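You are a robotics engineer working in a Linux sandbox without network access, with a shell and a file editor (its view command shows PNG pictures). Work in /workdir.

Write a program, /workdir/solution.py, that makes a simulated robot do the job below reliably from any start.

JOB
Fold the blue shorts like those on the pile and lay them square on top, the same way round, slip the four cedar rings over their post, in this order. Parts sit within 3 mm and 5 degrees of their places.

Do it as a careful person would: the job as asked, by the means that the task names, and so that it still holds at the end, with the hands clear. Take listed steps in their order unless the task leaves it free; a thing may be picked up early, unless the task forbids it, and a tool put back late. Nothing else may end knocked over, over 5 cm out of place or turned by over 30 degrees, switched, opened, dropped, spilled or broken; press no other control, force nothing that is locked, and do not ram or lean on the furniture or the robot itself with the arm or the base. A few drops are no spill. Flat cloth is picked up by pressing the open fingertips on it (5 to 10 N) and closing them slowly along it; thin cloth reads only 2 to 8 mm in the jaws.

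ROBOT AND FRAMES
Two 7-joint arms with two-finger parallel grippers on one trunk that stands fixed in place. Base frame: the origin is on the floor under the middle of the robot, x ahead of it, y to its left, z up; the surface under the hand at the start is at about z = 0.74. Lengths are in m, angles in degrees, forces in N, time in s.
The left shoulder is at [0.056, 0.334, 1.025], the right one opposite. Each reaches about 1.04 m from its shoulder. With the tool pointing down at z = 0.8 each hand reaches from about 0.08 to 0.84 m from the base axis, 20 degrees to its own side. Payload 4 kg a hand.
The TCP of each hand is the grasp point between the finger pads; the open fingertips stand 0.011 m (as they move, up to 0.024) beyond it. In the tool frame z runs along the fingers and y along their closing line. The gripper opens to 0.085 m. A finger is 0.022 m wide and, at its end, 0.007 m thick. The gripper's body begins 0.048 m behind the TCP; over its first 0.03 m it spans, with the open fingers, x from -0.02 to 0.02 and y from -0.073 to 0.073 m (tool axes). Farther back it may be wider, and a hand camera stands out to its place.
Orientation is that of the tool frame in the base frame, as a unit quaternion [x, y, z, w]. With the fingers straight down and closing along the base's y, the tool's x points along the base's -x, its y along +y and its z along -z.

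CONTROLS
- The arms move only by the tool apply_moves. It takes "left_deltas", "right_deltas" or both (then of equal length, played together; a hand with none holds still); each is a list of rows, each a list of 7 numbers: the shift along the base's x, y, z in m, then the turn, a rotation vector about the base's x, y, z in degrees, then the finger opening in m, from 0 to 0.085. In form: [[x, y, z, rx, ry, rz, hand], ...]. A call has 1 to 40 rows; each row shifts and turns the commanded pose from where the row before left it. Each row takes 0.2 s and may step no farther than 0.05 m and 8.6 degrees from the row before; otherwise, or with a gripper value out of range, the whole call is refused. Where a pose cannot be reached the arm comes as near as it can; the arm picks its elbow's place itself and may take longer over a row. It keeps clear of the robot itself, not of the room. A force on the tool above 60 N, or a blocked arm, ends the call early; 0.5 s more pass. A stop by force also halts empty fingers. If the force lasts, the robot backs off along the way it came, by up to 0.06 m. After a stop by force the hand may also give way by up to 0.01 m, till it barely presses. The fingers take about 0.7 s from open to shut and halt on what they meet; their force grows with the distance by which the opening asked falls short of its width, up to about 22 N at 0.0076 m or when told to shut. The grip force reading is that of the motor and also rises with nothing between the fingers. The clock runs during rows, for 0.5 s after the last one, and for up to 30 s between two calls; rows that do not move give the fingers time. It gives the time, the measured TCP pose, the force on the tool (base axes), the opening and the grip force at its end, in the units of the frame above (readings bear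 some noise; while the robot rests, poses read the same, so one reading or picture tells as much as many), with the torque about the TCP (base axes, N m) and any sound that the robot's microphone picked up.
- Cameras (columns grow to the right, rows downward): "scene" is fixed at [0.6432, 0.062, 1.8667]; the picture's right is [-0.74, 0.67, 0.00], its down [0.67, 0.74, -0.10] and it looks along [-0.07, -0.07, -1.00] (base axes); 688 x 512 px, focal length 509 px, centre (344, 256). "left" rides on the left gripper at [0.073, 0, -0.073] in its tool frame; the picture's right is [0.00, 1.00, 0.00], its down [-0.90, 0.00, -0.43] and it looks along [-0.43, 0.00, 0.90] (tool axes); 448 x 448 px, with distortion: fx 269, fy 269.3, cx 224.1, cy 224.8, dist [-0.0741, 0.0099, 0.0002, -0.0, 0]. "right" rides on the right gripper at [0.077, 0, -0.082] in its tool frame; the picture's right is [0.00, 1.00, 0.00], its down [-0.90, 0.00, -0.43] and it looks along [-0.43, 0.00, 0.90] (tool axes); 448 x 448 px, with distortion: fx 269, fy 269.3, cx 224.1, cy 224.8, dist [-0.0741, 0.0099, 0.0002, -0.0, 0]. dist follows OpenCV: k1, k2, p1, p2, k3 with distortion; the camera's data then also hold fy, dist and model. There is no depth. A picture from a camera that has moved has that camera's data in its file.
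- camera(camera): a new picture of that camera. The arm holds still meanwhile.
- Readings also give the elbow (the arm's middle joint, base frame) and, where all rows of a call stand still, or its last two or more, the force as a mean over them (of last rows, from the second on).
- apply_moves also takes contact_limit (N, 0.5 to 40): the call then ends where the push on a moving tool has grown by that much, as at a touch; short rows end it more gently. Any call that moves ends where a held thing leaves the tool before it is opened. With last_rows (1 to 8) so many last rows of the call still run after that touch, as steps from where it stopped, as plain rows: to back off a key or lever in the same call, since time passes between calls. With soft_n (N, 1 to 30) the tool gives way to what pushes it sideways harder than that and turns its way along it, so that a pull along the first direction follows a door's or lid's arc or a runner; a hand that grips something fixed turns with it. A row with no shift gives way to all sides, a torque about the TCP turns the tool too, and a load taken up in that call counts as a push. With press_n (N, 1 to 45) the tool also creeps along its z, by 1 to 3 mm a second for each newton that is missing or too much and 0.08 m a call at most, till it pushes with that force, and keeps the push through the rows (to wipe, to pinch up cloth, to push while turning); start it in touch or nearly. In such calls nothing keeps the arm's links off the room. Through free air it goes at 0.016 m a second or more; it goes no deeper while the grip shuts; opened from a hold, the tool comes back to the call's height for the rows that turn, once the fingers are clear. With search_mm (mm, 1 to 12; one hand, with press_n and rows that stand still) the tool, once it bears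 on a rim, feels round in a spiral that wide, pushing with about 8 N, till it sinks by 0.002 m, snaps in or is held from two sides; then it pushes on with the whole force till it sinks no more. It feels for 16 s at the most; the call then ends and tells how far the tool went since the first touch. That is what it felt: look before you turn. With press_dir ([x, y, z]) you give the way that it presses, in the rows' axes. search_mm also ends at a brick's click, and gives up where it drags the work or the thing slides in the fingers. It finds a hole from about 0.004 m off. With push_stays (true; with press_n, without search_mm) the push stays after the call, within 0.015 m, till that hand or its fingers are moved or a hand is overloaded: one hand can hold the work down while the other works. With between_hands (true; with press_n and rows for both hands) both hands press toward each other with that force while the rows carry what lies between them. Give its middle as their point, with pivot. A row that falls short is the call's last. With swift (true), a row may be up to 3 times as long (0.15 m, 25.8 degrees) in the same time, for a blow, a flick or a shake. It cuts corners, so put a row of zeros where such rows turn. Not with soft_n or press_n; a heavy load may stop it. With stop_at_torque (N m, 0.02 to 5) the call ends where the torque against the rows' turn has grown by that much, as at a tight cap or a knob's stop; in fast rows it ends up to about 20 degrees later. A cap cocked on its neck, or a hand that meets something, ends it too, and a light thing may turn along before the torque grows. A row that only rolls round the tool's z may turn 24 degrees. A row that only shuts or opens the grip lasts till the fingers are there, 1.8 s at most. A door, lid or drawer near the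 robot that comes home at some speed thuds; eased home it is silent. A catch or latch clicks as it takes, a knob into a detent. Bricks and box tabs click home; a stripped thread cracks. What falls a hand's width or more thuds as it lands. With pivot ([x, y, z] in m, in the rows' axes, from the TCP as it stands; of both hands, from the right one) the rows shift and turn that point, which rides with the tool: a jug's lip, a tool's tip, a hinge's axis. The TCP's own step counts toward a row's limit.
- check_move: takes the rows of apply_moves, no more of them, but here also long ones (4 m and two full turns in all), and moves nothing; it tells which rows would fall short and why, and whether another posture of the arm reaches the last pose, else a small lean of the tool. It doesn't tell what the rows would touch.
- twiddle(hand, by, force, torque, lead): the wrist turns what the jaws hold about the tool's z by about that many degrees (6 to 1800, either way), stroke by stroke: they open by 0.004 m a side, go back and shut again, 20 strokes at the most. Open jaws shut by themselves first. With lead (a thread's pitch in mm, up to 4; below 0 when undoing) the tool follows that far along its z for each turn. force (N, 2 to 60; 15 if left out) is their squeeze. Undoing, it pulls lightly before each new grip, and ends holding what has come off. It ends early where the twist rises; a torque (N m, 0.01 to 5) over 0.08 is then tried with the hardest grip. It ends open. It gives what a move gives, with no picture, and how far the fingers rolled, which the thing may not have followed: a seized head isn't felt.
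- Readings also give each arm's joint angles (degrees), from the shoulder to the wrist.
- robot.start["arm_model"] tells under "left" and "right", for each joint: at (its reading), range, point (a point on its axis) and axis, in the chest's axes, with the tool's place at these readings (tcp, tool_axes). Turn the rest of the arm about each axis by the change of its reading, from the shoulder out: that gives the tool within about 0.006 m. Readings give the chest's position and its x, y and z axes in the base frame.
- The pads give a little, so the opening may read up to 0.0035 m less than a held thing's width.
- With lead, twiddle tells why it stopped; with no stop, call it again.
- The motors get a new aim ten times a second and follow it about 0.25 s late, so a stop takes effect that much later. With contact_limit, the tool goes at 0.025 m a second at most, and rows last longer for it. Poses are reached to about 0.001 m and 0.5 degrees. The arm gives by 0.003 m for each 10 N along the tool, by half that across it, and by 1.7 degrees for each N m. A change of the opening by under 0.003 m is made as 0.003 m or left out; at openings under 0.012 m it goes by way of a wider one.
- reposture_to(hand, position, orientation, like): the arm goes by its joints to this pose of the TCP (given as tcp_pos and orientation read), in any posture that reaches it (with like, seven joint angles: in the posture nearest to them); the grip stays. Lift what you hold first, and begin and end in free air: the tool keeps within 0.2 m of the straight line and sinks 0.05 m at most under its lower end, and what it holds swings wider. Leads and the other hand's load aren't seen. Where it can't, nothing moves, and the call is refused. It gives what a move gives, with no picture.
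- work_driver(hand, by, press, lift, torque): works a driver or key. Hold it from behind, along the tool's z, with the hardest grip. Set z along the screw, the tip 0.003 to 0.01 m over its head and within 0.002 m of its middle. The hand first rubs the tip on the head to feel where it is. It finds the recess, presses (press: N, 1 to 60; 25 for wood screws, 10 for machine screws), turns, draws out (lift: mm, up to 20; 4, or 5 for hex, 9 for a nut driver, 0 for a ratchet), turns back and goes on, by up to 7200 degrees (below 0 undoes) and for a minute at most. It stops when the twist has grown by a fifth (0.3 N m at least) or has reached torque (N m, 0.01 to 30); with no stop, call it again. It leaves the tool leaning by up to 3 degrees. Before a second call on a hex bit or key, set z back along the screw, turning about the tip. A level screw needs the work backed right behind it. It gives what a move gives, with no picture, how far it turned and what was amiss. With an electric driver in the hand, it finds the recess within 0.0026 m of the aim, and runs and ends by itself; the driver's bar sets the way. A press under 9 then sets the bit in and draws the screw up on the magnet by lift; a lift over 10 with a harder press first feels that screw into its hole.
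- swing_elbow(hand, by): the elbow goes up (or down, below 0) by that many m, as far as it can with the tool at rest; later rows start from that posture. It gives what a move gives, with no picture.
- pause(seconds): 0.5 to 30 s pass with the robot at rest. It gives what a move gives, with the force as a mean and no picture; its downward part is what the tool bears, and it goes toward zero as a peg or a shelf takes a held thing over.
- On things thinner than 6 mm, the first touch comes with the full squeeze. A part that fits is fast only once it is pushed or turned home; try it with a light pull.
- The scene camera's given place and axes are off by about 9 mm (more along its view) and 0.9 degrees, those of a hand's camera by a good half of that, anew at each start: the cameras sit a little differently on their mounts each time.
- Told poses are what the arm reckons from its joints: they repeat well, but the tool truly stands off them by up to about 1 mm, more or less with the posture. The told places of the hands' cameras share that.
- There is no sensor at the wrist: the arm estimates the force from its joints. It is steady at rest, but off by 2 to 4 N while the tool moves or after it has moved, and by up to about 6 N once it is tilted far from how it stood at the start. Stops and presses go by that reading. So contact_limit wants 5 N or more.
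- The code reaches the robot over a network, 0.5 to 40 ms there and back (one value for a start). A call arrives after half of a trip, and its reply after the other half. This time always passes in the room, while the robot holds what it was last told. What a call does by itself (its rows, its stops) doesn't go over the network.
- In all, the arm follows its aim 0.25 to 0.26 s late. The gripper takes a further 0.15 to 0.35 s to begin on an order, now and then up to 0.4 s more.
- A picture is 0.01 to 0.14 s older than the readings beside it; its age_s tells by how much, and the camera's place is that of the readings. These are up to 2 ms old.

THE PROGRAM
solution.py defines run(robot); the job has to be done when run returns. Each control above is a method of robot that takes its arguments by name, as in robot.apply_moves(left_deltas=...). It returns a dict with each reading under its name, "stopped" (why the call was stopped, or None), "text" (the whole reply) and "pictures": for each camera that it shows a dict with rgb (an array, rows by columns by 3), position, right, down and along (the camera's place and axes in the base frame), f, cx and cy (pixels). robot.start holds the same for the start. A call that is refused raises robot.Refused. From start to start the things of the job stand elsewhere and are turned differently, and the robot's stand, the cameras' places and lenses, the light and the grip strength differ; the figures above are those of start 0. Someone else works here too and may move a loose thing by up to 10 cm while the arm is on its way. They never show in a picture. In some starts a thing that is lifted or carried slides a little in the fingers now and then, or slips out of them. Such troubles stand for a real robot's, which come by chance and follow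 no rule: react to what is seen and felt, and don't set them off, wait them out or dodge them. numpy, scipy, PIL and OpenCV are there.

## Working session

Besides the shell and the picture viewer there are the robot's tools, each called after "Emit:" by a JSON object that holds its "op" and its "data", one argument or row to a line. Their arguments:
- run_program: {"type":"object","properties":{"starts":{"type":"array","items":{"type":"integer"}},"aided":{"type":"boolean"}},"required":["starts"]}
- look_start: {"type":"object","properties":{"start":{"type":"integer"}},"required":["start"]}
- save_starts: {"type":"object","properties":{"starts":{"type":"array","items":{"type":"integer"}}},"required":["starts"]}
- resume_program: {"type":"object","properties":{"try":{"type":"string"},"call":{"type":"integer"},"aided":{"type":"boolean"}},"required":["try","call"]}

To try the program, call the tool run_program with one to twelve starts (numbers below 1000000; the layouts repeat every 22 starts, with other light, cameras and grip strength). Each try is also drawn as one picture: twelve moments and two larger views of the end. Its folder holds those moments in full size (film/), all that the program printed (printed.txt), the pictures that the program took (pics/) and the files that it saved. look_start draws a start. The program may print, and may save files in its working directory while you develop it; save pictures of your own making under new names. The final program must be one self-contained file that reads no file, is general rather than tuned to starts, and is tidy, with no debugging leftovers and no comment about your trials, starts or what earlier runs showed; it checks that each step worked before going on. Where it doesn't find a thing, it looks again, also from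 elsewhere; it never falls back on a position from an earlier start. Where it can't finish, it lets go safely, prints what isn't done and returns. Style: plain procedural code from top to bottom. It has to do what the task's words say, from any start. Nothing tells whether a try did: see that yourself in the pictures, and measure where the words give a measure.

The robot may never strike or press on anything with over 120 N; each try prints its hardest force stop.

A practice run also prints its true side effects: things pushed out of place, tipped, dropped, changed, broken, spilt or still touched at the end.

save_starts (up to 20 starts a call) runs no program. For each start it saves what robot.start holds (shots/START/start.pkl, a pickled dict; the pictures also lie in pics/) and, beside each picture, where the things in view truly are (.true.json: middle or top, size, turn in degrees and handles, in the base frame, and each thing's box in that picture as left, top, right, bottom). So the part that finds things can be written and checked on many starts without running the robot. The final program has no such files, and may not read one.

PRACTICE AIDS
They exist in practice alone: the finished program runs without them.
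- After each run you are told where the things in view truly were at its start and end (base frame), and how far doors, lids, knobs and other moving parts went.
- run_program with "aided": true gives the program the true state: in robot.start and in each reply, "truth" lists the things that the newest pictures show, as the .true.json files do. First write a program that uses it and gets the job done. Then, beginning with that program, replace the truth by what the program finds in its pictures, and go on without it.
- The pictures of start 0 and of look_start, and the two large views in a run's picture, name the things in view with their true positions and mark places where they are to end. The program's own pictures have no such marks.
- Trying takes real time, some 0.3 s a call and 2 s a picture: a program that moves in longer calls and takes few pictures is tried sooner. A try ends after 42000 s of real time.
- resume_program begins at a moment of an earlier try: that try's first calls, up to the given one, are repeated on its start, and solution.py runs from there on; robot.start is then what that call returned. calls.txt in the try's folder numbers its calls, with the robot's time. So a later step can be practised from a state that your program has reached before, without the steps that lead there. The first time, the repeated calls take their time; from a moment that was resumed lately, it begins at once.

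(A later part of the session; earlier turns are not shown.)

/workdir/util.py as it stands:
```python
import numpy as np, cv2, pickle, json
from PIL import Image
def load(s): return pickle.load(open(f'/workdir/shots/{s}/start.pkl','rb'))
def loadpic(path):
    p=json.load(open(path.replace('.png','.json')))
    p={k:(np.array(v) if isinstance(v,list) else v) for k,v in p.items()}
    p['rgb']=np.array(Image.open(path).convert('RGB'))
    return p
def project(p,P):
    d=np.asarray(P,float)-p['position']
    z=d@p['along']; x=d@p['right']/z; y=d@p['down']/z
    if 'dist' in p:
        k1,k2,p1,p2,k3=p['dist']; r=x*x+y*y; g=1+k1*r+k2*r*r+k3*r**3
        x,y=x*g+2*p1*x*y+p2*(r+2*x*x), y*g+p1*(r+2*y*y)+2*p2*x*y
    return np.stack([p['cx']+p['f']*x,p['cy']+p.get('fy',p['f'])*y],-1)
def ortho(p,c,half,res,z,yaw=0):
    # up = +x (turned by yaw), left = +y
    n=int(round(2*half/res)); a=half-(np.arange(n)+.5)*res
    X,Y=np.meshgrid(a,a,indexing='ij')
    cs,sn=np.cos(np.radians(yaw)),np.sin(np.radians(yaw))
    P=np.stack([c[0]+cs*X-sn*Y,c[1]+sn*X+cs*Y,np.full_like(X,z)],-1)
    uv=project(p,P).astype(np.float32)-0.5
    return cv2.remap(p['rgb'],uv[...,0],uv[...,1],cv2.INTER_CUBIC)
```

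```bash
cd /workdir && cat src/f.py
```

```text
# ---------------------------------------------------------------- handling the cloth

WAIST_BITE, CROSS_BITES, CROSS_FOLD, END_PITCH, LAYER = 0.05, {"left": 0.04, "right": 0.055}, 0.255, 45, 0.0022


def fingertip(hand):
    return position(hand) + orientation(hand).apply([0, 0, 0.02])


def holding(hand, tip, rotation):
    """The pose that has the shut fingertips at tip, tipped as far as the reach needs and clear of table and pile."""
    rotation = reaching(hand, tip - rotation.apply([0, 0, 0.02]), rotation)
    rotation = reaching(hand, tip - rotation.apply([0, 0, 0.02]), rotation)
    p = tip - rotation.apply([0, 0, 0.02])
    ground = TABLE + 0.003 + PILE_HEIGHT * (on_pile(p, 0.04) > 0)
    return at(p, max(p[2], ground + hangs_below(rotation, 0.035))), rotation


def grip_way(hand, point, inward, opening, bite=0.0, layers=0, facing=None, lean=0):
    """Waypoints that press the open fingertips on the cloth, and waypoints that close them.

    Without a bite both fingers close on the point. With one, the point is on the cloth's edge: the inner finger rests on
    the layers that far inside while the outer one sweeps along the table and gathers them.
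    """
    def tipping(width):
        return turn(leftward(inward), -min(np.degrees(layers * LAYER / (width + 0.008)), 13))

    def pose(width, rotation):
        tipped = tipping(width) * rotation
        sweep = inward * (bite - width - 0.004) + tipping(width).apply(inward) * (width / 2 + 0.004) - 0.002 * UP
        return at(point, TABLE + 0.001) + (sweep if bite else 0) - tip_offset(tipped, width), tipped

    wrists = [point + inward * (bite and bite - width / 2) - WRIST * tipping(width).apply(-UP) for width in (opening, 0.014)]
    rotation = level(hand, at(max(wrists, key=lambda p: span(p, shoulder(hand))), TABLE + 0.07), inward, lean)
    if facing is not None and rotation.apply([1, 0, 0]) @ facing < 0 and lean_of(rotation) < 28:
        rotation = rotation * turn(UP, 180)
    p, tipped = pose(opening, rotation)
    down = [(p + height * UP, tipped, opening, rows) for height, rows in ((0.05, 1), (0.008, 2), (0, 1))]
    widths = np.linspace(opening, 0.014, 5)[1:] if bite else [0.045] * int(opening > 0.055)
    return down, [(*pose(width, rotation), width) for width in widths] + [(*pose(0.014 if bite else 0.035, rotation), 0.0)]


def pinch_way(hand, point, closing, opening, lean=0):
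    """A pinch that closes along the given direction if the arm can manage that, else as near to it as it can."""
    easiest = wrap(2 * (outward(hand, point) + 90 - heading(closing))) / 2
    for part in np.linspace(0.7 * (lean > 0), 1, 10):
        inward = way(heading(closing) + part * easiest)
        if lean_of(level(hand, at(point, TABLE + 0.05), inward)) < 56 and strain(hand, point, inward) < 0.015:
            break
    return grip_way(hand, point, inward, opening, lean=lean)


def manageable(ways):
    """Whether the arms reach these grips and keep clear of each other."""
    poses = {hand: ways[hand][0][0][:2] for hand in ways}
    return all(slack(hand, *poses[hand]) > -0.006 for hand in ways) and (len(ways) == 1 or crowding(
        {hand: poses[hand][0] for hand in HANDS}, {hand: poses[hand][1].apply(UP) for hand in HANDS}) < 0.015)


def pinches(points, closings, opening):
    """Ways for the left and the right hand to pinch two points, leaning apart if the arms need the room. Or None."""
    for leans in ((0, 0), (32, 0), (0, 32), (32, 32), (52, 0), (0, 52), (52, 52)):
        ways = {hand: pinch_way(hand, point, closing, opening, lean) for hand, point, closing, lean in zip(HANDS, points, closings, leans)}
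        if manageable(ways):
            return ways
    return None


def hover(hand, p, rotation):
    above = at(p, TABLE + HOVER - 0.03)
    return travel(hand, above, reaching(hand, above, rotation))


def holds(hand):
    return now["opening"][hand] == 0 and 0.0012 < gap(hand) < 0.032


def let_go(aways):
    """Open, and draw each hand off the cloth along its direction."""
    ways = {}
    for hand, away in aways.items():
        p, rotation = position(hand), orientation(hand)
        off, clear = p + 0.04 * away + 0.018 * UP, at(p + 0.05 * away, max(p[2] + 0.018, TABLE + HOVER))
        off, clear = (q - over(np.linalg.norm(q - shoulder(hand)), 1.015) * way(outward(hand, q)) for q in (off, clear))
        ways[hand] = [(None, None, min(gap(hand) + 0.028, OPEN)), (off, reaching(hand, off, rotation)),
                      (clear, reaching(hand, clear, rotation), OPEN)]
    if not move(ways):
        for hand in aways:
            rise(hand)


def grip(ways):
    """Take the cloth with each hand along its waypoints. If any hand misses, all let go."""
    for hand in sorted(HANDS, key=lambda hand: hand == now["looked"], reverse=True):
        hover(hand, *ways[hand][0][0][:2]) if hand in ways else rest(hand)
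    move({hand: ways[hand][0] for hand in ways})
    if all(np.linalg.norm(position(hand) - ways[hand][0][-1][0]) < 0.02 for hand in ways):
        move({hand: ways[hand][1] for hand in ways})
    if all(holds(hand) for hand in ways):
        return True
    let_go({hand: np.zeros(3) for hand in ways})
    return False


def carry(ways):
    """Play waypoints with cloth in hand. After a stop, go on with the rest, so that the cloth still comes down gently."""
    while not move(ways) and any(holds(hand) for hand in ways):
        reached = np.argmin(sum(np.linalg.norm(np.array([p[0] for p in ways[hand]]) - position(hand), axis=1) for hand in ways))
        ways = {hand: points[reached + 1:] for hand, points in ways.items()}
        if not all(ways.values()):
            break
    return all(holds(hand) for hand in ways)


def within_reach(tips):
    """Places for the fingertips, shifted together until the arms can hold cloth there."""
    front, ahead = now["table"]
    for hand in list(tips) * 6:
        arm = tips[hand] - shoulder(hand)
        pull = (over(0.36, span(arm, 0)) - over(np.linalg.norm(arm), 1.03)) * unit(at(arm)) - over((tips[hand] - front) @ ahead, 0.63) * ahead
        tips = {h: tip + pull for h, tip in tips.items()}
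    return tips


def tauten(height, most):
    """Lift the cloth, draw the hands apart until it pulls, and tell how far apart they should stay."""
    middle, line = (fingertip("left") + fingertip("right")) / 2, at(fingertip("left") - fingertip("right"))

    def apart(width):
        tips = within_reach({hand: at(middle + SIDE[hand] * width / 2 * unit(line), TABLE + height) for hand in HANDS})
        return {hand: [holding(hand, tips[hand], orientation(hand))] for hand in HANDS}

    width = span(line, 0) - 0.006
    if carry(apart(width)) and most > width:
        move(apart(most), step=np.clip((most - width) / 25, 0.003, 0.005), contact_limit=7)
    return np.linalg.norm(fingertip("left") - fingertip("right")) - 0.003


def lay(lead, plan, width, lengths, ground=TABLE, pitch=0):
    """Lift the cloth with both hands till it hangs free, then lower it on a slope so that it comes to lie flat behind them."""
    _, place, forward = plan
    middle, line = (fingertip("left") + fingertip("right")) / 2, fingertip("left") - fingertip("right")
    first, last = (wrap(heading(v) - 90) + 90 for v in (line, SIDE[lead] * leftward(forward)))

    def tips(centre, angle, hang):
        heights = {hand: ground + 0.01 + hang * (lengths[hand] + 0.02) for hand in HANDS}
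        half = np.sqrt(width ** 2 - (heights["left"] - heights["right"]) ** 2) / 2
        return within_reach({hand: at(centre + SIDE[hand] * half * way(angle), heights[hand]) for hand in HANDS})

    run = (place - sum(tips(place - (max(lengths.values()) + 0.08) * forward, last, 1).values()) / 2) @ forward
    stages = [(middle + part * (place - run * forward - middle), first + part * (last - first), hang, 0, rows)
              for part, hang, rows in ((0.1, 0.85, 1), (0.3, 1, 1), (0.55, 1, 1), (0.85, 1, 1), (1, 1, 3))]
    stages += [(place - part * run * forward, last, hang, 1 - part, 3) for part, hang in ((0.8, 0.83), (0.55, 0.56), (0.28, 0.28), (0, 0))]

    def waypoints(hand, lean):
        yaw = outward(hand, position(hand)) + wrap(yaw_of(orientation(hand)) - outward(hand, position(hand)))
        for centre, angle, hang, laid, rows in stages:
            tip = tips(centre, angle, hang)[hand]
            out = outward(hand, tip)
            rotation = turn(way(angle - 90), -13 * SIDE[hand] * (width < 0.25)) * upright(out + np.clip(yaw + angle - first - out, -140, 140))
            yield *holding(hand, tip, turn(leftward(forward), pitch * laid) * turn(way(out - 90), lean) * rotation), None, rows

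    def tightness(ways):
        places = {hand: np.array([point[0] for point in ways[hand]]) for hand in HANDS}
        return over(crowding(places, {hand: np.array([point[1].apply(UP) for point in ways[hand]]) for hand in HANDS}), 0.01).sum()

    held = carry(min(({hand: list(waypoints(hand, lean)) for hand, lean in zip(HANDS, leans)}
                      for leans in ((0, 0), (35, 0), (0, 35), (60, 0), (0, 60))), key=tightness))
    now["released"] = [fingertip(hand) for hand in HANDS]
    let_go({hand: unit(0.6 * forward + SIDE[hand] * way(last)) for hand in HANDS})
    now["shorts"] = np.array([place - 0.5 * max(lengths.values()) * forward])
    return held


def fetch(view, a, b):
    """Pull the shorts by one of two points to where the hands can take both."""
    spots = on_table(np.arange(0.04, 0.5, 0.02)[:, None], np.arange(-0.4, 0.5, 0.02)).reshape(-1, 3)
    blocked = on_pile(spots, 0.08) + sum(over(0.15, span(spots, thing["place"])) for thing in now["things"])
    options = []
    for point, second in ((a, b), (b, a)):
        follows = spots + unit(at(second - spots)) * np.minimum(span(second, spots), span(a, b))[:, None]
        cost = np.minimum(taking_cost(spots, follows), taking_cost(follows, spots)) + 10 * blocked
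        cost += 0.1 * abs(span(spots, point) - 0.15) + over(span(a, b), span(second, spots))
        cost += 3 * over(dot(unit(at(spots - point)), unit(at(view["middle"] - point))), -0.1)
        for hand in HANDS:
            total = cost + 10 * (strain(hand, point) + strain(hand, spots))
            options.append((total.min(), hand, point, spots[total.argmin()]))
    _, hand, point, goal = min(options, key=lambda option: option[0])
    if grip({hand: pinch_way(hand, point, unit(at(goal - point)), 0.045)}):
        rotation = upright(yaw_of(orientation(hand)))
        carry({hand: [holding(hand, at(p, TABLE + z), rotation) for p, z in ((point, 0.04), (goal, 0.04), (goal, 0.012))]})
        let_go({hand: unit(at(goal - point))})


def corner_pairs(view, corners, waist, inset):
    """Pairs of points to hang the shorts from, the best first.

    Good ones are sewn corners at both ends of a long, smooth edge, and not the last pair again.
    """
    found, pairs, cells = [], [], view["points"][view["mask"] > 0][::10]
    for point, inward, sewn in corners:
        if waist and span(waist["band"], point).min() < 0.085:
            sewn = 1 if not waist["seam"] or span(point, waist["seam"][0]) > 0.16 else -0.5
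        found.append((point + inset * inward, 0.05 * sewn + now["dice"].normal(0, 0.01 * min(now["tries"], 4))))
    for k, (a, first) in enumerate(found):
        for b, second in found[:k]:
            if span(a, b) > 0.19:
                left = (dot(cells - a, leftward(b - a)) > 0).mean()
                inner = 0.01 * np.sign(left - 0.5) * leftward(unit(b - a))
                worth = 0.42 - abs(span(a, b) - 0.42) + first + second - 2 * view["area"] * min(left, 1 - left)
                worth -= min(0.2 * roughness(view, a + inner, b + inner), 0.1)
                worth -= 0.2 * all(min(span(a, p), span(b, p)) < 0.07 for p in now["released"])
                pairs += [(worth, a, b), (worth, b, a)]
    return sorted(pairs, key=lambda pair: -pair[0])


def open_out(view, corners, waist, inset):
    """Hang the shorts from two of their corners and lay them down again.

    Pinched well inside the outline, only the uppermost layer comes along, so that a fold falls open.
    """
    pairs = corner_pairs(view, corners, waist, inset)
    now["tries"] += 1
    if not pairs:
        return take_up(view["middle"])
    for _, *points in sorted(pairs, key=lambda pair: 0.1 * taking_cost(*pair[1:]) - pair[0])[:8]:
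        ways = pinches(points, [way(outward(hand, p) + 90) for hand, p in zip(HANDS, points)], 0.05)
        if ways:
            if grip(ways):
                width = tauten(0.28, 0.475)
                width = width if width < 0.466 else 0.4
                plans = {lead: plan_opening(lead, width) for lead in HANDS}
                lead = min(HANDS, key=lambda hand: plans[hand][0])
                lay(lead, plans[lead], width, dict.fromkeys(HANDS, 0.44))
            return
    fetch(view, *pairs[0][1:])


def spread(ends):
    """Hang the shorts from both ends of the waistband and lay them flat. False if the hands cannot take both ends."""
    options = []
    for points, closings in (zip(*ends), zip(*ends[::-1])):
        ways = pinches(points, closings, 0.04)
        for lead in HANDS if ways else []:
            plan = plan_spreading(lead, heading(points[0] - points[1]))
            options.append((taking_cost(*points) + plan[0], lead, plan, ways))
    if options:
        _, lead, plan, ways = min(options, key=lambda option: option[0])
        if grip(ways):
            lay(lead, plan, tauten(0.25, WAIST - 0.03), dict.fromkeys(HANDS, 0.44))
    return bool(options)


def halving_grips(view, seam, down):
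    """The hand for the hems, both hands' ways to their grips, and where the fingers meet the two hems. Or None."""
    legs = find_legs(view, seam - BAND * down, down)
    if not legs:
        return None
    middle = leave(view, seam, -down)
    bite = np.clip(span(middle, seam) + WAIST_BITE - BAND, WAIST_BITE, OPEN - 0.02)
    down = unit(at((legs[0] + legs[1]) / 2 - middle))
    tips = [corner - 0.022 * down + side * 0.02 * leftward(down) for corner, side in zip(legs, (1, -1))]
    across = unit(at(tips[1] - tips[0]))
    across = across if span(*tips) > 0.04 and abs(across @ down) < 0.45 else -leftward(down)
    opening, hems = np.clip(span(*tips), 0.06, OPEN), (tips[0] + tips[1]) / 2
    for lead in sorted(HANDS, key=lambda hand: halving_cost(hand, middle, hems) + now["halving"][hand][0]):
        ways = {lead: grip_way(lead, hems, across, opening),
                other(lead): grip_way(other(lead), middle, down, bite + 0.02, bite, 2)}
        if manageable(ways):
            return lead, ways, tips
    return None


def slide(hand, start, end):
    """Press the shut fingertips on the cloth and push it along the table."""
    (press, _), (slid, _) = (pinch_way(hand, p, way(outward(hand, p) + 90), 0.0) for p in (start, end))
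    rest(other(hand))
    hover(hand, *press[0][:2])
    go(hand, opening=0.0)
    move({hand: press + [(*slid[-1][:3], 3), slid[0]]})


def halve(lead, ways, tips):
    """Fold the flat shorts lengthwise: hang them from their middle line and lay them down sideways.

    Returns the way from hems to waist of the folded shorts, or None.
    """
    if span(*tips) > OPEN + 0.004:
        for tip, second in (tips, tips[::-1]):
            slide(lead, tip, (tip + second) / 2 + 0.035 * unit(tip - second))
    if grip(ways) and lay(lead, now["halving"][lead], tauten(0.15, LENGTH - 0.02), {lead: 0.25, other(lead): 0.19}):
        return -leftward(now["halving"][lead][2])
    return None


def extent(view, origin, ahead):
    """How far the cloth reaches along a direction and to the right of it, each as (least, most)."""
    offsets = view["edge"] - origin
    return np.array([np.percentile(offsets @ axis, (1, 99)) for axis in (ahead, -leftward(ahead))])


def stack(view, origin, ahead):
    """Take the halved shorts at both ends of their cross fold, let waist and legs hang, and lay them on the pile."""
    inside = leave(view, placed((0.1, 0.09), origin, ahead), ahead) - CROSS_FOLD * ahead
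    ways = {hand: grip_way(hand, leave(view, inside, SIDE[hand] * leftward(ahead)), -SIDE[hand] * leftward(ahead),
                           CROSS_BITES[hand] + 0.02, CROSS_BITES[hand], 4, ahead) for hand in HANDS}
    if not grip(ways):
        return False
    middle = (fingertip("left") + fingertip("right")) / 2
    place = placed((FOLDED_LENGTH + 0.007 - CROSS_FOLD, FOLDED_WIDTH / 2 - extent(view, middle, ahead)[1].mean()), *now["pile"])
    lay("right", (0, place, -now["pile"][1]), span(fingertip("left"), fingertip("right")), dict.fromkeys(HANDS, CROSS_FOLD),
        TABLE + PILE_HEIGHT + 0.006, END_PITCH)
    return True


def take_up(point):
    """Pinch the uppermost layer at a point, lift the shorts by it and draw them out over the free part of the table."""
    hand = nearest(point)
    down, _ = pinch_way(hand, point, way(outward(hand, point) + 90), 0.05)
    p, rotation = down[-1][:2]
    rest(other(hand))
    hover(hand, p, rotation)
    go(hand, p + 0.075 * UP, rotation, 0.05)
    go(hand, p + PILE_HEIGHT * (on_pile(point, 0) > 0) * UP, contact_limit=7)
    go(hand, position(hand) - 0.001 * UP, opening=0.0)
    if not holds(hand):
        return let_go({hand: np.zeros(3)})
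    _, place, forward = now["spreading"][min(HANDS, key=lambda lead: now["spreading"][lead][0])]
    tips = [at(point, TABLE + 0.55)] + [at(place - back * forward, TABLE + z) for back, z in ((0.42, 0.55), (0.24, 0.25), (0, 0.01))]
    carry({hand: [holding(hand, within_reach({hand: tip})[hand], upright(outward(hand, tip))) for tip in tips]})
    let_go({hand: forward})
    now["shorts"] = np.array([place - 0.25 * forward])


def find_shorts(height, thickness):
    """Look at the shorts where they should be, or else search the table."""
    view = look(now["shorts"].mean(0), height, thickness)
    if view is None:
        places = [p for p in find_blue(scan()) if on_pile(p, 0) == 0]
        view = look(places[0]) if places else None
    if view:
        now["shorts"] = view["edge"]
    return view


def flatten_and_halve(inset):
    """Work the shorts flat and fold them lengthwise. Returns the way from their hems to their waist, or None."""
    area = spreads = 0
    while now["steps"] < STEPS:
        small = len(now["shorts"]) > 1 and np.ptp(now["shorts"], axis=0).max() < 0.36
        view = find_shorts(0.33 if small else 0.48, 0.012 if small else 0.005)
        now["steps"] += 1
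        if view is None:
            take_up(placed(PILE_MIDDLE, *now["pile"]))
            continue
        corners = find_corners(view)
        waist = find_waist(view, corners)
        whole = waist and waist["whole"]
        grips = whole and waist["seam"] and view["area"] > 0.165 and halving_grips(view, *waist["seam"])
        if grips:
            ahead = halve(*grips)
            if ahead is not None:
                return ahead
        elif whole and spreads < 3:
            if not spread(waist["ends"]):
                fetch(view, *(point for point, _ in waist["ends"]))
            spreads += 1
        else:
            stuck = view["area"] < min(1.08 * area, 0.13) and now["tries"] % 3 == 2
            open_out(view, corners, waist, 0.05 if stuck else inset)
            spreads = 0
        area, inset = view["area"], 0.024
    return None


def fold_and_stack(ahead):
    """If the shorts lie neatly halved, put them on the pile, again after a missed grip."""
    for attempt in range(3):
        view = find_shorts(0.44, 0.008)
        if view is None:
            break
        origin, ahead, misfit = fit_shape(view, HALVED, [heading(ahead)])
        if misfit > 0.055:
            break
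        find_pile()
        if stack(view, origin, ahead):
            return True
    return False


def fold_shorts():
    """Work the shorts from a heap to the pile. Each step is judged by the next look, and a bad one is undone."""
    now.update(steps=0, tries=0, released=[UP], dice=np.random.default_rng(0))
    plan_folding()
    while now["steps"] < STEPS:
        ahead = flatten_and_halve(0.05 if now["steps"] else 0.024)
        if ahead is not None and fold_and_stack(ahead) and lies_neatly():
            return True
    return False


def lies_neatly():
    now.update(height=PILE_HEIGHT + 0.012, shorts=placed(PILE_MIDDLE, *now["pile"])[None])
    view = look_at_pile()
    offsets, ahead = view["edge"] - now["pile"][0], now["pile"][1]
    now["outline"] = np.c_[offsets @ ahead, offsets @ -leftward(ahead)]
    return True
```

```bash
cd /workdir && cat src/m.py
```

```text
"""Fold the shorts like those on the pile, lay them on top, then slip the cedar rings over their post."""
from itertools import zip_longest

import cv2
import numpy as np
from scipy.ndimage import gaussian_filter1d
from scipy.optimize import least_squares, minimize
from scipy.spatial.transform import Rotation

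UP = np.array([0.0, 0.0, 1.0])
HANDS = ("left", "right")
SIDE = {"left": 1, "right": -1}
UPPER_ARM, FOREARM, WRIST = 0.4208, 0.3143, 0.3095
OPEN, HOVER = 0.085, 0.16
TABLE, TABLE_LENGTH, TABLE_DEPTH = 0.74, 1.6, 0.72
RING_RADIUS, RING_THICKNESS, POST_RADIUS, POST_HEIGHT = 0.021, 0.015, 0.042, 0.085
WAIST, BAND, LENGTH, FOLDED_LENGTH, FOLDED_WIDTH, PILE_HEIGHT = 0.36, 0.04, 0.465, 0.26, 0.294, 0.032
# Outlines as (ahead, to the right), from the left end of the cross fold: the shorts folded lengthwise, and the pile.
HALVED = np.array([(0.25, 0), (-0.215, 0.05), (-0.215, 0.293), (-0.02, 0.265), (0.12, 0.229), (0.21, 0.182), (0.25, 0.18)])
PILE = np.array([(0, 0), (0.26, 0), (0.258, 0.184), (0.221, 0.186), (0.19, 0.204), (0.191, 0.278),
                 (0.178, 0.28), (0.178, 0.294), (0.04, 0.282), (0, 0.272)])
PILE_MIDDLE, PILE_GYRATION = (0.127, 0.145), 0.09
# Stretches of the pile's sides that a finger can push on, each running clockwise.
PILE_SIDES = np.array([((-0.015, 0.26), (-0.015, 0.03)), ((0.025, -0.014), (0.23, -0.014)),
                       ((0.255, 0.03), (0.255, 0.16)), ((0.16, 0.281), (0.025, 0.281))])
CELL, STEPS = 0.002, 30
now = {}


# ---------------------------------------------------------------- geometry

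def unit(v):
    return v / np.maximum(np.linalg.norm(v, axis=-1, keepdims=True), 1e-9)


def way(degrees):
    angle = np.radians(degrees)
    return np.stack([np.cos(angle), np.sin(angle), 0 * angle], -1)


def heading(v):
    return np.degrees(np.arctan2(v[..., 1], v[..., 0]))


def wrap(degrees):
    return (degrees + 180) % 360 - 180


def at(p, z=0.0):
    return p * [1, 1, 0] + z * UP


def leftward(v):
    return np.cross(UP, v)


def dot(a, b):
    return (a * b).sum(-1)


def span(a, b):
    return np.linalg.norm(at(a - b), axis=-1)


def over(value, limit):
    return np.maximum(value - limit, 0)


def frame(z, x):
    z = unit(z)
    x = unit(x - z * (x @ z))
    return Rotation.from_matrix(np.stack([x, np.cross(z, x), z], 1))


def turn(axis, degrees):
    return Rotation.from_rotvec(unit(np.asarray(axis, float)) * np.radians(degrees))


def depth_in(points, origin, ahead, lengthwise, leftwise):
    """How deep points lie in a level rectangle, given by its ranges ahead of and to the left of an origin."""
    a, b = dot(points - origin, ahead), dot(points - origin, leftward(ahead))
    return over(np.min([a - lengthwise[0], lengthwise[1] - a, b - leftwise[0], leftwise[1] - b], 0), 0)


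# ---------------------------------------------------------------- arms

def shoulder(hand):
    return now["shoulder"][hand]


def other(hand):
    return "right" if hand == "left" else "left"


def nearest(*points):
    return min(HANDS, key=lambda hand: max(span(p, shoulder(hand)) for p in points))


def position(hand):
    return np.array(now["reading"][hand + "_tcp_pos"])


def orientation(hand):
    return Rotation.from_quat(now["reading"][hand + "_orientation"])


def gap(hand):
    return now["reading"][hand + "_finger_gap"]


def elbow_for(wrist):
    """The raised elbow for a wrist, both measured from the shoulder."""
    reach = np.clip(np.linalg.norm(wrist, axis=-1, keepdims=True), 0.2, UPPER_ARM + FOREARM - 0.001)
    along = unit(wrist)
    base = (UPPER_ARM ** 2 - FOREARM ** 2 + reach ** 2) / (2 * reach)
    return base * along + np.sqrt(UPPER_ARM ** 2 - base ** 2) * unit(UP - along * along[..., 2:])


def slack(hand, p, rotation):
    """How far (m) a pose of the tool is inside the arm's limits."""
    z = rotation.apply(UP)
    wrist = p - WRIST * z - shoulder(hand)
    reach = np.linalg.norm(wrist)
    bend = np.degrees(np.arccos(np.clip(unit(wrist - elbow_for(wrist)) @ z, -1, 1)))
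    return min(UPPER_ARM + FOREARM - 0.012 - reach, reach - 0.27, (110 - bend) / 300)


def posture(hand, p, rotation):
    """Joint angles for a pose, with the elbow up."""
    wrist = p - WRIST * rotation.apply(UP) - shoulder(hand)
    upper, fore = unit(elbow_for(wrist)), unit(wrist - elbow_for(wrist))
    bend = np.degrees(np.arccos(upper @ fore))
    upper_frame = frame(upper, fore)
    hand_frame = (upper_frame * turn([0, 1, 0], bend)).inv() * rotation * turn(UP, 180)
    angles = []
    for joint in (upper_frame, hand_frame):
        a, b, c = joint.as_euler("ZYZ", degrees=True)
        angles.append((wrap(a + 180), -b, wrap(c + 180)) if abs(c if joint is upper_frame else a) > 90 else (a, b, c))
    (a, b, c), (d, e, f) = angles
    return [float(q) for q in (-SIDE[hand] * a, b, SIDE[hand] * c, bend, SIDE[hand] * d, e, SIDE[hand] * f)]


def lean_needed(hand, p, rotation, axis, most=110):
    """The least turn of the tool about an axis with which the arm reaches p."""
    options = []
    for lean in sorted(range(-50, most + 1, 2), key=abs):
        options.append((slack(hand, p, turn(axis, lean) * rotation), lean))
        if options[-1][0] > 0:
            break
    return max(options)[1]


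def reaching(hand, p, rotation):
    """The rotation, tipped away from the shoulder or toward it as far as the reach needs."""
    axis = np.cross(rotation.apply(UP), p - shoulder(hand))
    return turn(axis, lean_needed(hand, p, rotation, axis)) * rotation


def upright(yaw):
    """Fingers straight down, with the camera on the side of this heading."""
    return frame(-UP, way(yaw))


def level(hand, p, closing, least=0):
    """Fingers that close level along a direction, the camera outward, leaning as far as the reach needs."""
    toward = leftward(closing) * (1 if leftward(closing) @ (p - shoulder(hand)) >= 0 else -1)
    axis, rotation = -leftward(toward), upright(heading(toward))
    return turn(axis, max(least, lean_needed(hand, p, rotation, axis, 64))) * rotation


def lean_of(rotation):
    return np.degrees(np.arccos(np.clip(-rotation.apply(UP)[2], -1, 1)))


def yaw_of(rotation):
    return heading((turn(np.cross(rotation.apply(UP), -UP), lean_of(rotation)) * rotation).apply([1, 0, 0]))


def outward(hand, p):
    return heading(p - shoulder(hand))


def tip_length(opening):
    """How far the fingertips stand beyond the TCP."""
    return 0.024 - 0.93 * (0.057 - np.sqrt(0.057 ** 2 - (opening / 2 - 0.005) ** 2))


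def tip_offset(rotation, opening):
    """From the TCP to the lowest point of the fingertips, midway between them."""
    x, _, z = rotation.as_matrix().T
    return z * tip_length(opening) - x * 0.010 * np.clip(4 * x[2], -1, 1)


def hand_corners(opening):
    """Corners of the fingertips, the knuckles and the camera, in the tool's frame."""
    parts = [(0.011, opening / 2 + 0.007, tip_length(opening)), (0.02, 0.063 + 0.12 * opening, -0.048)]
    corners = [(sx * x, sy * y, z) for x, y, z in parts for sx in (1, -1) for sy in (1, -1)]
    return np.array(corners + [(0.11, 0.03, -0.065), (0.11, -0.03, -0.065)])


def hangs_below(rotation, opening):
    """How far the lowest part of the hand lies under the TCP."""
    return -rotation.apply(hand_corners(opening))[:, 2].min()


def move(ways, step=0.048, **options):
    """Play waypoints (position, rotation, opening, least rows) for one or both hands. None keeps a value."""
    last = {h: (position(h), orientation(h), now["opening"][h]) for h in ways}
    rows = {h: [] for h in ways}
    for points in zip_longest(*ways.values(), fillvalue=(None,)):
        count, steps = 1, {}
        for h, point in zip(ways, points):
            point = (*point, None, None, None)
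            goal = [old if new is None else new for old, new in zip(last[h], point)]
            shift, roll = goal[0] - last[h][0], (goal[1] * last[h][1].inv()).as_rotvec(degrees=True)
            count = max(count, np.linalg.norm(shift) / step, np.linalg.norm(roll) / 8.4, point[3] or 1)
            steps[h], last[h] = (shift, roll, last[h][2], goal[2]), goal
        count = int(np.ceil(count))
        for h, (shift, roll, first, final) in steps.items():
            for opening in np.linspace(first, final, count + 1)[1:]:
                rows[h].append([float(v) for v in (*shift / count, *roll / count, opening)])
    for first in range(0, len(rows[h]), 40):
        part = {h: rows[h][first:first + 40] for h in ways}
        now["reading"] = now["robot"].apply_moves(**{h + "_deltas": part[h] for h in ways}, **options)
        now["opening"].update({h: part[h][-1][6] for h in ways})
        if now["reading"]["stopped"]:
            return False
    return all(np.linalg.norm(position(h) - last[h][0]) < 0.025 for h in ways)


def go(hand, p=None, rotation=None, opening=None, rows=None, **options):
    return move({hand: [(p, rotation, opening, rows)]}, **options)


def rise(hand):
    """Take an empty hand straight up to where it can travel, and open it."""
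    p = at(position(hand), max(position(hand)[2], TABLE + HOVER))
    if p[2] > position(hand)[2] + 0.025 or now["opening"][hand] < OPEN:
        go(hand, p, reaching(hand, p, orientation(hand)), OPEN)


def travel(hand, p, rotation):
    """Bring an empty hand through free air to a pose, in the usual posture."""
    robot = now["robot"]
    rise(hand)
    try:
        now["reading"] = robot.reposture_to(hand=hand, position=[float(v) for v in p],
                                            orientation=[float(v) for v in rotation.as_quat()],
                                            like=posture(hand, p, rotation))
    except robot.Refused:
        go(hand, p, rotation)
    return np.linalg.norm(position(hand) - p) < 0.01


def rest(hand):
    p = shoulder(hand) + 0.40 * way(35 * SIDE[hand])
    if np.linalg.norm(position(hand) - p) > 0.01:
        travel(hand, p, upright(35 * SIDE[hand]))


def begin(robot):
    start = robot.start
    now.update(robot=robot, reading=start, opening={}, shoulder={}, mount={c: np.zeros(6) for c in start["pictures"]})
    for hand in HANDS:
        now["shoulder"][hand] = np.add(start["chest position"], start["arm_model"][hand]["point"][1])
        now["opening"][hand] = OPEN
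```

```bash
cd /workdir && cat src/b.py src/z.py; cat dry.py
```

```text
# ---------------------------------------------------------------- moving the pile

def look_at_pile():
    return look(placed(PILE_MIDDLE, *now["pile"]), 0.42, now["height"], pile=True)


def find_pile():
    """Look again where the pile lies."""
    view = look_at_pile()
    if view:
        origin, ahead, misfit = fit_shape(view, now["outline"], heading(now["pile"][1]) + np.array([-20, 0, 20]))
        if misfit < 0.03:
            now["pile"] = origin, ahead


def pile_offset(goal):
    """The shift of the pile's middle and the turn that lead to a goal."""
    return placed(PILE_MIDDLE, *goal) - placed(PILE_MIDDLE, *now["pile"]), wrap(heading(goal[1]) - heading(now["pile"][1]))


def pile_error(goal):
    shift, roll = pile_offset(goal)
    return np.hypot(span(shift, 0), 0.003 * roll)


def drag(goal):
    """Press the open fingertips on the bare pile and draw it toward a pose."""
    shift, roll = pile_offset(goal)
    part = min(1, 30 / max(abs(roll), 1))
    start = at(placed(PILE_MIDDLE, *now["pile"]), TABLE + PILE_HEIGHT)
    hand = nearest(start, start + part * shift)
    closing = outward(hand, start + 0.3 * part * shift) + 90 - 0.3 * part * roll
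    poses = []
    for k in np.linspace(0, part, 4):
        rotation = level(hand, start + k * shift + 0.03 * UP, way(closing + 1.2 * k * roll))
        poses.append((start + k * shift - tip_offset(rotation, 0.08), rotation, 0.08, 3))
    p, rotation = poses[0][:2]
    rest(other(hand))
    travel(hand, p + 0.1 * UP, reaching(hand, p + 0.1 * UP, rotation))
    go(hand, p + 0.015 * UP, rotation, 0.08)
    go(hand, p - 0.006 * UP, contact_limit=6)
    sunk = (position(hand) - p)[2] * UP
    move({hand: [(q + sunk, *others) for q, *others in poses]}, step=0.015, press_n=26, press_dir=[0, 0, -1])
    rise(hand)
    now["pile"] = part_way(now["pile"], goal, part)
    return True


def prodding(hand, start, end, normal):
    """A rotation in which the shut fingertips push the pile's side while the rest of the hand stays clear of it. Or None."""
    out = outward(hand, end)
    for lean in range(0, 65, 8):
        for skew in (0, -25, 25):
            for camera in (way(out), normal, -normal):
                rotation = frame(turn(way(out + skew - 90), lean).apply(-UP), camera)
                offset = tip_offset(rotation, 0)
                body = rotation.apply(hand_corners(0)[4:]) - offset
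                if ((body[:, 2] > np.where(body @ normal > -0.005, 0.06, 0.004)).all() and abs(wrap(yaw_of(rotation) - out)) < 140
                        and all(slack(hand, p - offset, rotation) > 0 for p in (start, end))):
                    return rotation
    return None


def plan_pushes(goal):
    """Straight pushes on the pile's sides, the best first: the error left, start, end, the side's normal, the pile's new pose."""
    side, part, slant = (values.ravel() for values in np.meshgrid(range(4), np.linspace(0, 1, 11), (-20, -10, 0, 10, 20)))
    first, last = (placed(PILE_SIDES[side, k], *now["pile"]) for k in (0, 1))
    start, normal = first + part[:, None] * (last - first), -leftward(unit(last - first))
    along, arm = way(heading(normal) + slant), start - placed(PILE_MIDDLE, *now["pile"])
    shift, roll = pile_offset(goal)
    turned, slips, ends = 0 * part, 0 * part, []
    for length in np.arange(0.004, 0.17, 0.004):
        lever = span(arm, 0)[:, None] * way(heading(arm) + turned)
        spin = np.cross(lever, along)[:, 2] / (PILE_GYRATION ** 2 + dot(arm, arm))
        slips += 0.0002 * over(abs(wrap(heading(along - spin[:, None] * leftward(lever)) - heading(normal) - turned)), 25)
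        turned = turned + np.degrees(0.004 * spin)
        moved = length * along + arm - span(arm, 0)[:, None] * way(heading(arm) + turned)
        ends.append((np.hypot(span(moved, shift), 0.003 * (turned - roll)) + slips + 0.1 * length, length + 0 * part, turned, *moved.T))
    ends = np.array(ends)
    errors, lengths, turned, *moved = ends[ends[:, 0].argmin(0), :, range(len(part))].T
    for k in np.argsort(errors):
        ahead = way(heading(now["pile"][1]) + turned[k])
        origin = start[k] - arm[k] + np.transpose(moved)[k] - placed(PILE_MIDDLE, 0, ahead)
        yield errors[k], start[k] - 0.035 * along[k], start[k] + (lengths[k] - 0.008) * along[k], normal[k], (origin, ahead)


def push(goal):
    """Give the pile the best push toward a pose that a hand can make."""
    obstacles = np.vstack([now["shorts"], *(thing["place"] for thing in now["things"])])
    for error, start, end, normal, pose in plan_pushes(goal):
        worthwhile = error < pile_error(goal) - 0.002 and span(obstacles, start - 0.03 * normal).min() > 0.07
        for hand in sorted(HANDS, key=lambda hand: span(end, shoulder(hand))) if worthwhile else []:
            rotation = prodding(hand, start, end, normal)
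            if rotation is not None:
                start, end = (at(p, TABLE + 0.005) - tip_offset(rotation, 0) for p in (start, end))
                rest(other(hand))
                hover(hand, start, rotation)
                go(hand, start + 0.06 * UP, rotation, 0.0)
                if move({hand: [(start, None, None, 2), (end, None, None, int(span(start, end) / 0.02) + 1)]}):
                    now["pile"] = pose
                back = position(hand) + 0.02 * unit(start - end)
                move({hand: [(back,), (back + 0.06 * UP, reaching(hand, back + 0.06 * UP, rotation))]})
                return True
    return False


def move_pile(goal, tolerance, bare):
    """Bring the pile to a pose, looking after each stroke. With the shorts on it, it is only pushed from the side."""
    for attempt in range(8):
        before = now["pile"]
        stroke = drag if bare and span(pile_offset(goal)[0], 0) > 0.04 else push
        if pile_error(goal) < tolerance or not stroke(goal):
            break
        find_pile()
        if pile_error(before) < 0.003:
            break
    return pile_error(goal) < 0.045


# ---------------------------------------------------------------- the job

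def run(robot):
    begin(robot)
    if not survey():
        print("Not done: the shorts, the pile, the post or the rings were not found; nothing was moved.")
    else:
        place = now["pile"]
        make_room()
        move_pile(now["berth"], 0.025, True)
        if not fold_shorts():
            print("Not done: the shorts do not lie folded on the pile.")
        if not move_pile(place, 0.012, False):
            print("Not done: the pile is not back in its place.")
        if not return_post():
            print("Not done: the post is not back in its place.")
        if not thread_rings():
            print("Not done: not all four rings are on the post.")
    for hand in HANDS:
        rise(hand)
    for hand in HANDS:
        rest(hand)
# whole program incl. survey, in the local model
import sys; sys.path.insert(0,'/workdir')
from lab import *
from fake import truth0
def job(st):
    d=f'/tmp/x_start{st}'; os.system(f'rm -rf {d}'); os.makedirs(d); os.chdir(d)
    m=module(); w=Sim(st,m,**KINDS[2]); x=pickle.load(open('/workdir/cache/heap3_3.pkl','rb')); put(w,x,m.at(np.array([t for t in truth0(st) if t['name']=='blue shorts'][0]['centre'])),w.A); m.STEPS=6
    fs=m.find_shorts; n=[0]
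    def find(*a):
        n[0]+=1; o,q=w.pile; l=np.cross(UP,q); w.c.box(1,o+q*.13-l*.093+.74*UP,q,(.13,.093,.031),.004); w.c.box(2,o+q*.095-l*.145+.74*UP,q,(.095,.145,.03),.004)
        if n[0]==3: c,p,f=min(m.now['spreading'].values(),key=lambda c:c[0]); w.c.flat(p,-f); w.c.settle()
        return fs(*a)
    m.find_shorts=find; sl=m.slide
    def slide(*a): w.wipe=True; sl(*a); w.wipe=False; w.att[a[0]].clear()
    m.slide=slide; m.run(w); print(st,w.warn)
pmap(job,[int(a) for a in sys.argv[1:]])
```

```bash
cd /workdir && grep -n -B6 "WARN" /tmp/x_start3/log.txt | cut -c1-220 | head -80; grep -n "flag" sim.py world.py fake.py | cut -c1-220
```

```text
sim.py:14:    def flag(s,kind,v):
world.py:29:    def flag(s,kind,v):
world.py:37:            if sl<-.008: s.flag('reach',-sl)
world.py:39:            if low>.006 and m.depth_in(p,s.O,s.A,(0,.72),(-.8,.8)): s.flag('low',low)
world.py:40:            if (p-s.O)@s.A>.65: s.flag('wall',(p-s.O)@s.A)
world.py:41:            if abs(m.posture(h,p,R)[6])>165: s.flag('j7',abs(m.posture(h,p,R)[6]))
world.py:44:        if d<.15: s.flag('close',.15-d)
```

```bash
cd /workdir && cat src/l.py
```

```text
# ---------------------------------------------------------------- planning two-handed moves

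def strain(hand, p, closing=None):
    """How far points on the table are beyond the easy reach of fingers that close along a direction."""
    d = at(p - shoulder(hand))
    along = 0 if closing is None else dot(d, closing)
    across = np.sqrt(over(dot(d, d), along ** 2))
    return over(np.sqrt(along ** 2 + over(across, 0.26) ** 2 + 0.008), 0.70) + over(0.34, np.linalg.norm(d, axis=-1))


def least_lean(hand, p, closing=None):
    """The fingers' direction at points where the tool closes level along a direction and leans as little as it can."""
    d = p - shoulder(hand)
    aside = 0 * d if closing is None else dot(d, closing)[..., None] * closing
    far = np.linalg.norm(d - aside, axis=-1, keepdims=True)
    short = (dot(d, d)[..., None] + WRIST ** 2 - 0.72 ** 2) / (2 * WRIST * far)
    lean = np.clip(np.arcsin(np.clip(d[..., 2:] / far, -1, 1)) + np.arcsin(np.clip(short, -1, 1)), 0, 1.6)
    return np.sin(lean) * unit(at(d - aside)) - np.cos(lean) * UP


def crowding(places, fingers=None):
    """How much too close the arms come with the hands at these places and their fingers in these directions."""
    limbs = []
    for hand in HANDS:
        tcp = places[hand] - shoulder(hand)
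        wrist = tcp - WRIST * (fingers[hand] if fingers else least_lean(hand, places[hand]))
        elbow = elbow_for(wrist)
        points = [tcp + part * (wrist - tcp) for part in (0.12, 0.4, 0.7, 1)] + [(wrist + elbow) / 2, elbow, elbow / 2, 0 * elbow]
        limbs.append((shoulder(hand) + np.stack(points, -2)).astype(np.float32))
    radii = np.float32([0.075, 0.085] + [0.095] * 6)
    apart = np.linalg.norm(limbs[0][..., :, None, :] - limbs[1][..., None, :, :], axis=-1) - radii - radii[:, None]
    return over(0, apart.min((-1, -2))) + over(places["right"][..., 1], places["left"][..., 1])


def taking_cost(a, b):
    """The cost of taking the cloth at point a with the left hand and at b with the right one."""
    cost = 6 * crowding({"left": at(a, TABLE + 0.06), "right": at(b, TABLE + 0.06)})
    return cost + sum(8 * strain(hand, p) + 0.4 * over(span(p, shoulder(hand)), 0.84) for hand, p in zip(HANDS, (a, b)))


def plan_lay(lead, width, length, breadth, then):
    """The best way to lay down cloth that hangs from both hands, with lead on the left as they go forward.

    Returns the cost, the point between the hands at the end, and the direction of travel. The cloth trails by length
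    and reaches out by breadth to each side; then(point) prices what is to be done with it next.
    """
    depth, along, angle = np.meshgrid(np.arange(0.03, 0.6, 0.02), np.arange(-0.46, 0.6, 0.02), np.arange(0, 360, 7.5))
    place, forward = on_table(depth.ravel(), along.ravel()), way(angle.ravel())
    sides = {lead: width / 2, other(lead): -width / 2}

    def point(back, side, height=0.0):
        return place - back * forward + side * leftward(forward) + height * UP

    cost = 0
    for hand, side in sides.items():
        start, end = point(length, side), point(0, side)
        far, depth = span(start, shoulder(hand)), dot(start - now["table"][0], now["table"][1])
        cost += 8 * (strain(hand, end) + off_table(end, -0.07) + over(depth, 0.61) + over(0.36, far))
        cost += 5 * over(far, 1.0) + 0.5 * over(span(point(length + 0.08, side), shoulder(hand)), 1.0)
        cost += 0.1 * over(span(end, shoulder(hand)), 0.7) + 0.5 * (off_table(end, 0.05) + on_pile(end, 0.06))
    for back in np.linspace(0, length, 4):
        for side, weight in ((-1, 0.3), (-0.65, 2), (0, 3), (0.65, 2), (1, 0.3)):
            p = point(back, side * (width / 2 + (breadth - width / 2) * min(0.3 + 1.3 * back / length, 1)))
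            cost += weight * off_table(p, 0.02) + 0.03 * off_table(p, 0.08) + (0.4 if side else 5) * on_pile(p, 0.06)
    for thing in now["things"]:
        cost += 3 * depth_in(thing["place"], place, forward, (-length - 0.1, 0.12), (-breadth - 0.07, breadth + 0.07))
    keep = np.argsort(cost)[:9000]
    place, forward, cost = place[keep], forward[keep], cost[keep]
    cost += then(point)
    for part in (0, 0.5, 1):
        cost += 1.5 * crowding({hand: point(part * length, side, part * length + 0.03) for hand, side in sides.items()})
    return cost.min(), place[cost.argmin()], forward[cost.argmin()]


def crossing_cost(left, right):
    """The cost of taking the halved shorts at both ends of their cross fold."""
    across = unit(right - left)
    places = {"left": at(left + 0.03 * across, TABLE + 0.03), "right": at(right - 0.04 * across, TABLE + 0.03)}
    fingers = {hand: unit(least_lean(hand, places[hand], across) + 0.15 * SIDE[hand] * across) for hand in HANDS}
    cost = 4 * crowding(places, fingers)
    for hand, p in places.items():
        roll, far = abs(wrap(heading(across) + 90 - outward(hand, p))), span(p, shoulder(hand))
        cost += 8 * strain(hand, p - 0.05 * SIDE[hand] * across, across) + 0.4 * over(far, 0.72)
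        cost += 0.002 * over(roll, 70) + 0.03 * over(roll, 130) + 4 * over(far, 0.72) * (roll > 95)
    return cost


def plan_halving(lead):
    """Lay the shorts hanging from their middle line, hems in the lead hand, where they can be taken and put on the pile."""
    def then(point):
        rim = [point(*p) for p in ((0, -0.245), (0.18, -0.225), (0.24, 0.02), (0.245, 0.255), (0, 0.23), (0, 0))]
        return crossing_cost(point(0, 0.005), point(0.24, 0.03)) + sum(3 * (off_table(p, 0.02) + on_pile(p, 0.05)) for p in rim)

    return plan_lay(lead, 0.42, 0.25, 0.24, then)


def halving_cost(lead, middle, hems):
    """The cost of taking the flat shorts by the hems with the lead hand, and by the waist's middle with the other."""
    down = unit(hems - middle)
    places = {lead: at(hems, TABLE + 0.03), other(lead): at(middle + 0.03 * down, TABLE + 0.03)}
    closings = {lead: leftward(down), other(lead): down}
    cost = 4 * crowding(places, {hand: least_lean(hand, places[hand], closings[hand]) for hand in HANDS})
    return cost + sum(8 * strain(h, places[h], closings[h]) + 0.4 * over(span(places[h], shoulder(h)), 0.72) for h in HANDS)


def plan_spreading(lead, line=None):
    """Lay the shorts hanging from their waist where they can be halved next. The hands' line now has this heading."""
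    def then(point):
        cost = np.minimum(*(halving_cost(hand, point(-0.02, 0), point(0.42, 0)) + now["halving"][hand][0] for hand in HANDS))
        cost += 6 * (off_table(point(0, 0), 0.06) + off_table(point(0.45, 0), 0.09) + on_pile(point(0.45, 0), 0.1))
        return cost + (0 if line is None else 0.0006 * abs(wrap(heading(SIDE[lead] * (point(0, 1) - point(0, 0))) - line)))

    return plan_lay(lead, 0.30, 0.44, 0.29, then)


def plan_opening(lead, width):
    """Lay the shorts hanging from any two corners so that their far end can be taken and spread next."""
    cost, _, onward = now["spreading"][other(lead)]

    def then(point):
        pairs = [(point(0.38, 0.06), point(0.22, -0.2)), (point(0.22, 0.2), point(0.38, -0.06))]
        reach = sum(taking_cost(*pair[::SIDE[lead]]) for pair in pairs)
        return cost + 0.3 * reach + 0.001 * abs(wrap(heading(point(1, 0) - point(0, 0)) - heading(onward)))

    return plan_lay(lead, width, 0.42, max(0.23, width / 2 + 0.05), then)


def plan_folding():
    """Plan where the shorts are halved and spread, for each hand as the lead. Returns the least cost."""
    now["halving"] = {hand: plan_halving(hand) for hand in HANDS}
    now["spreading"] = {hand: plan_spreading(hand) for hand in HANDS}
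    return min(plan[0] for plan in now["spreading"].values())


def part_way(pose, goal, part):
    """The pile's pose when it has gone this part of the way to a goal."""
    ahead = way(heading(pose[1]) + part * wrap(heading(goal[1]) - heading(pose[1])))
    middle = (1 - part) * placed(PILE_MIDDLE, *pose) + part * placed(PILE_MIDDLE, *goal)
    return middle - placed(PILE_MIDDLE, 0, ahead), ahead


def stacking_cost(pose):
    """The cost of laying the shorts on the pile with both hands, if the pile lay so."""
    cost = 0
    for hand, right in zip(HANDS, (0.06, 0.22)):
        start, end = placed((0.32, right), *pose), placed((0.015, right), *pose)
        cost += 8 * (strain(hand, end) + over(0.42, span(end, shoulder(hand))) + over(dot(start - now["table"][0], now["table"][1]), 0.61))
        cost += 8 * over(span(start, shoulder(hand)), 1.0) + 0.004 * over(abs(wrap(heading(pose[1]) - outward(hand, end))), 90)
    return cost


def choose_berth():
    """The pose for the pile in which both hands reach over it and there is room to fold the shorts beside it."""
    start, things, shifts = now["pile"], now["things"], np.arange(-0.5, 0.5, 0.02)
    depth, along, roll = (values.ravel() for values in np.meshgrid(shifts, shifts, np.arange(-60, 61, 7.5)))
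    middle, ahead = placed(PILE_MIDDLE, *start) + on_table(depth, along) - on_table(0, 0), way(heading(start[1]) + roll)
    goal, far = (middle - placed(PILE_MIDDLE, 0, ahead), ahead), np.hypot(depth, along)
    cost = stacking_cost(goal) + 0.1 * (far > 0.01) + 0.6 * far + 0.002 * abs(roll) + 0.02 * over(abs(roll), 200 * far)
    cost += 8 * np.minimum(*(over(span(middle, shoulder(hand)), 0.88) for hand in HANDS))
    cost += sum(8 * off_table(placed(corner, *goal), 0.015) for corner in PILE[[0, 1, 7, 9]])
    cost += 8 * np.max([on_pile(now["shorts"][::15, None], 0.035, part_way(start, goal, part)) for part in (0.5, 1)], (0, 1))
    options = []
    for lane in shifts[1::2]:
        k = np.argmin(cost + (abs(along - lane) > 0.001) * 9)
        if cost[k] < cost.min() + 0.5:
            now.update(pile=(goal[0][k], goal[1][k]), things=[])
            options.append((cost[k] + plan_folding(), now["pile"]))
    now.update(pile=start, things=things)
    return min(options, key=lambda option: option[0])[1]
```

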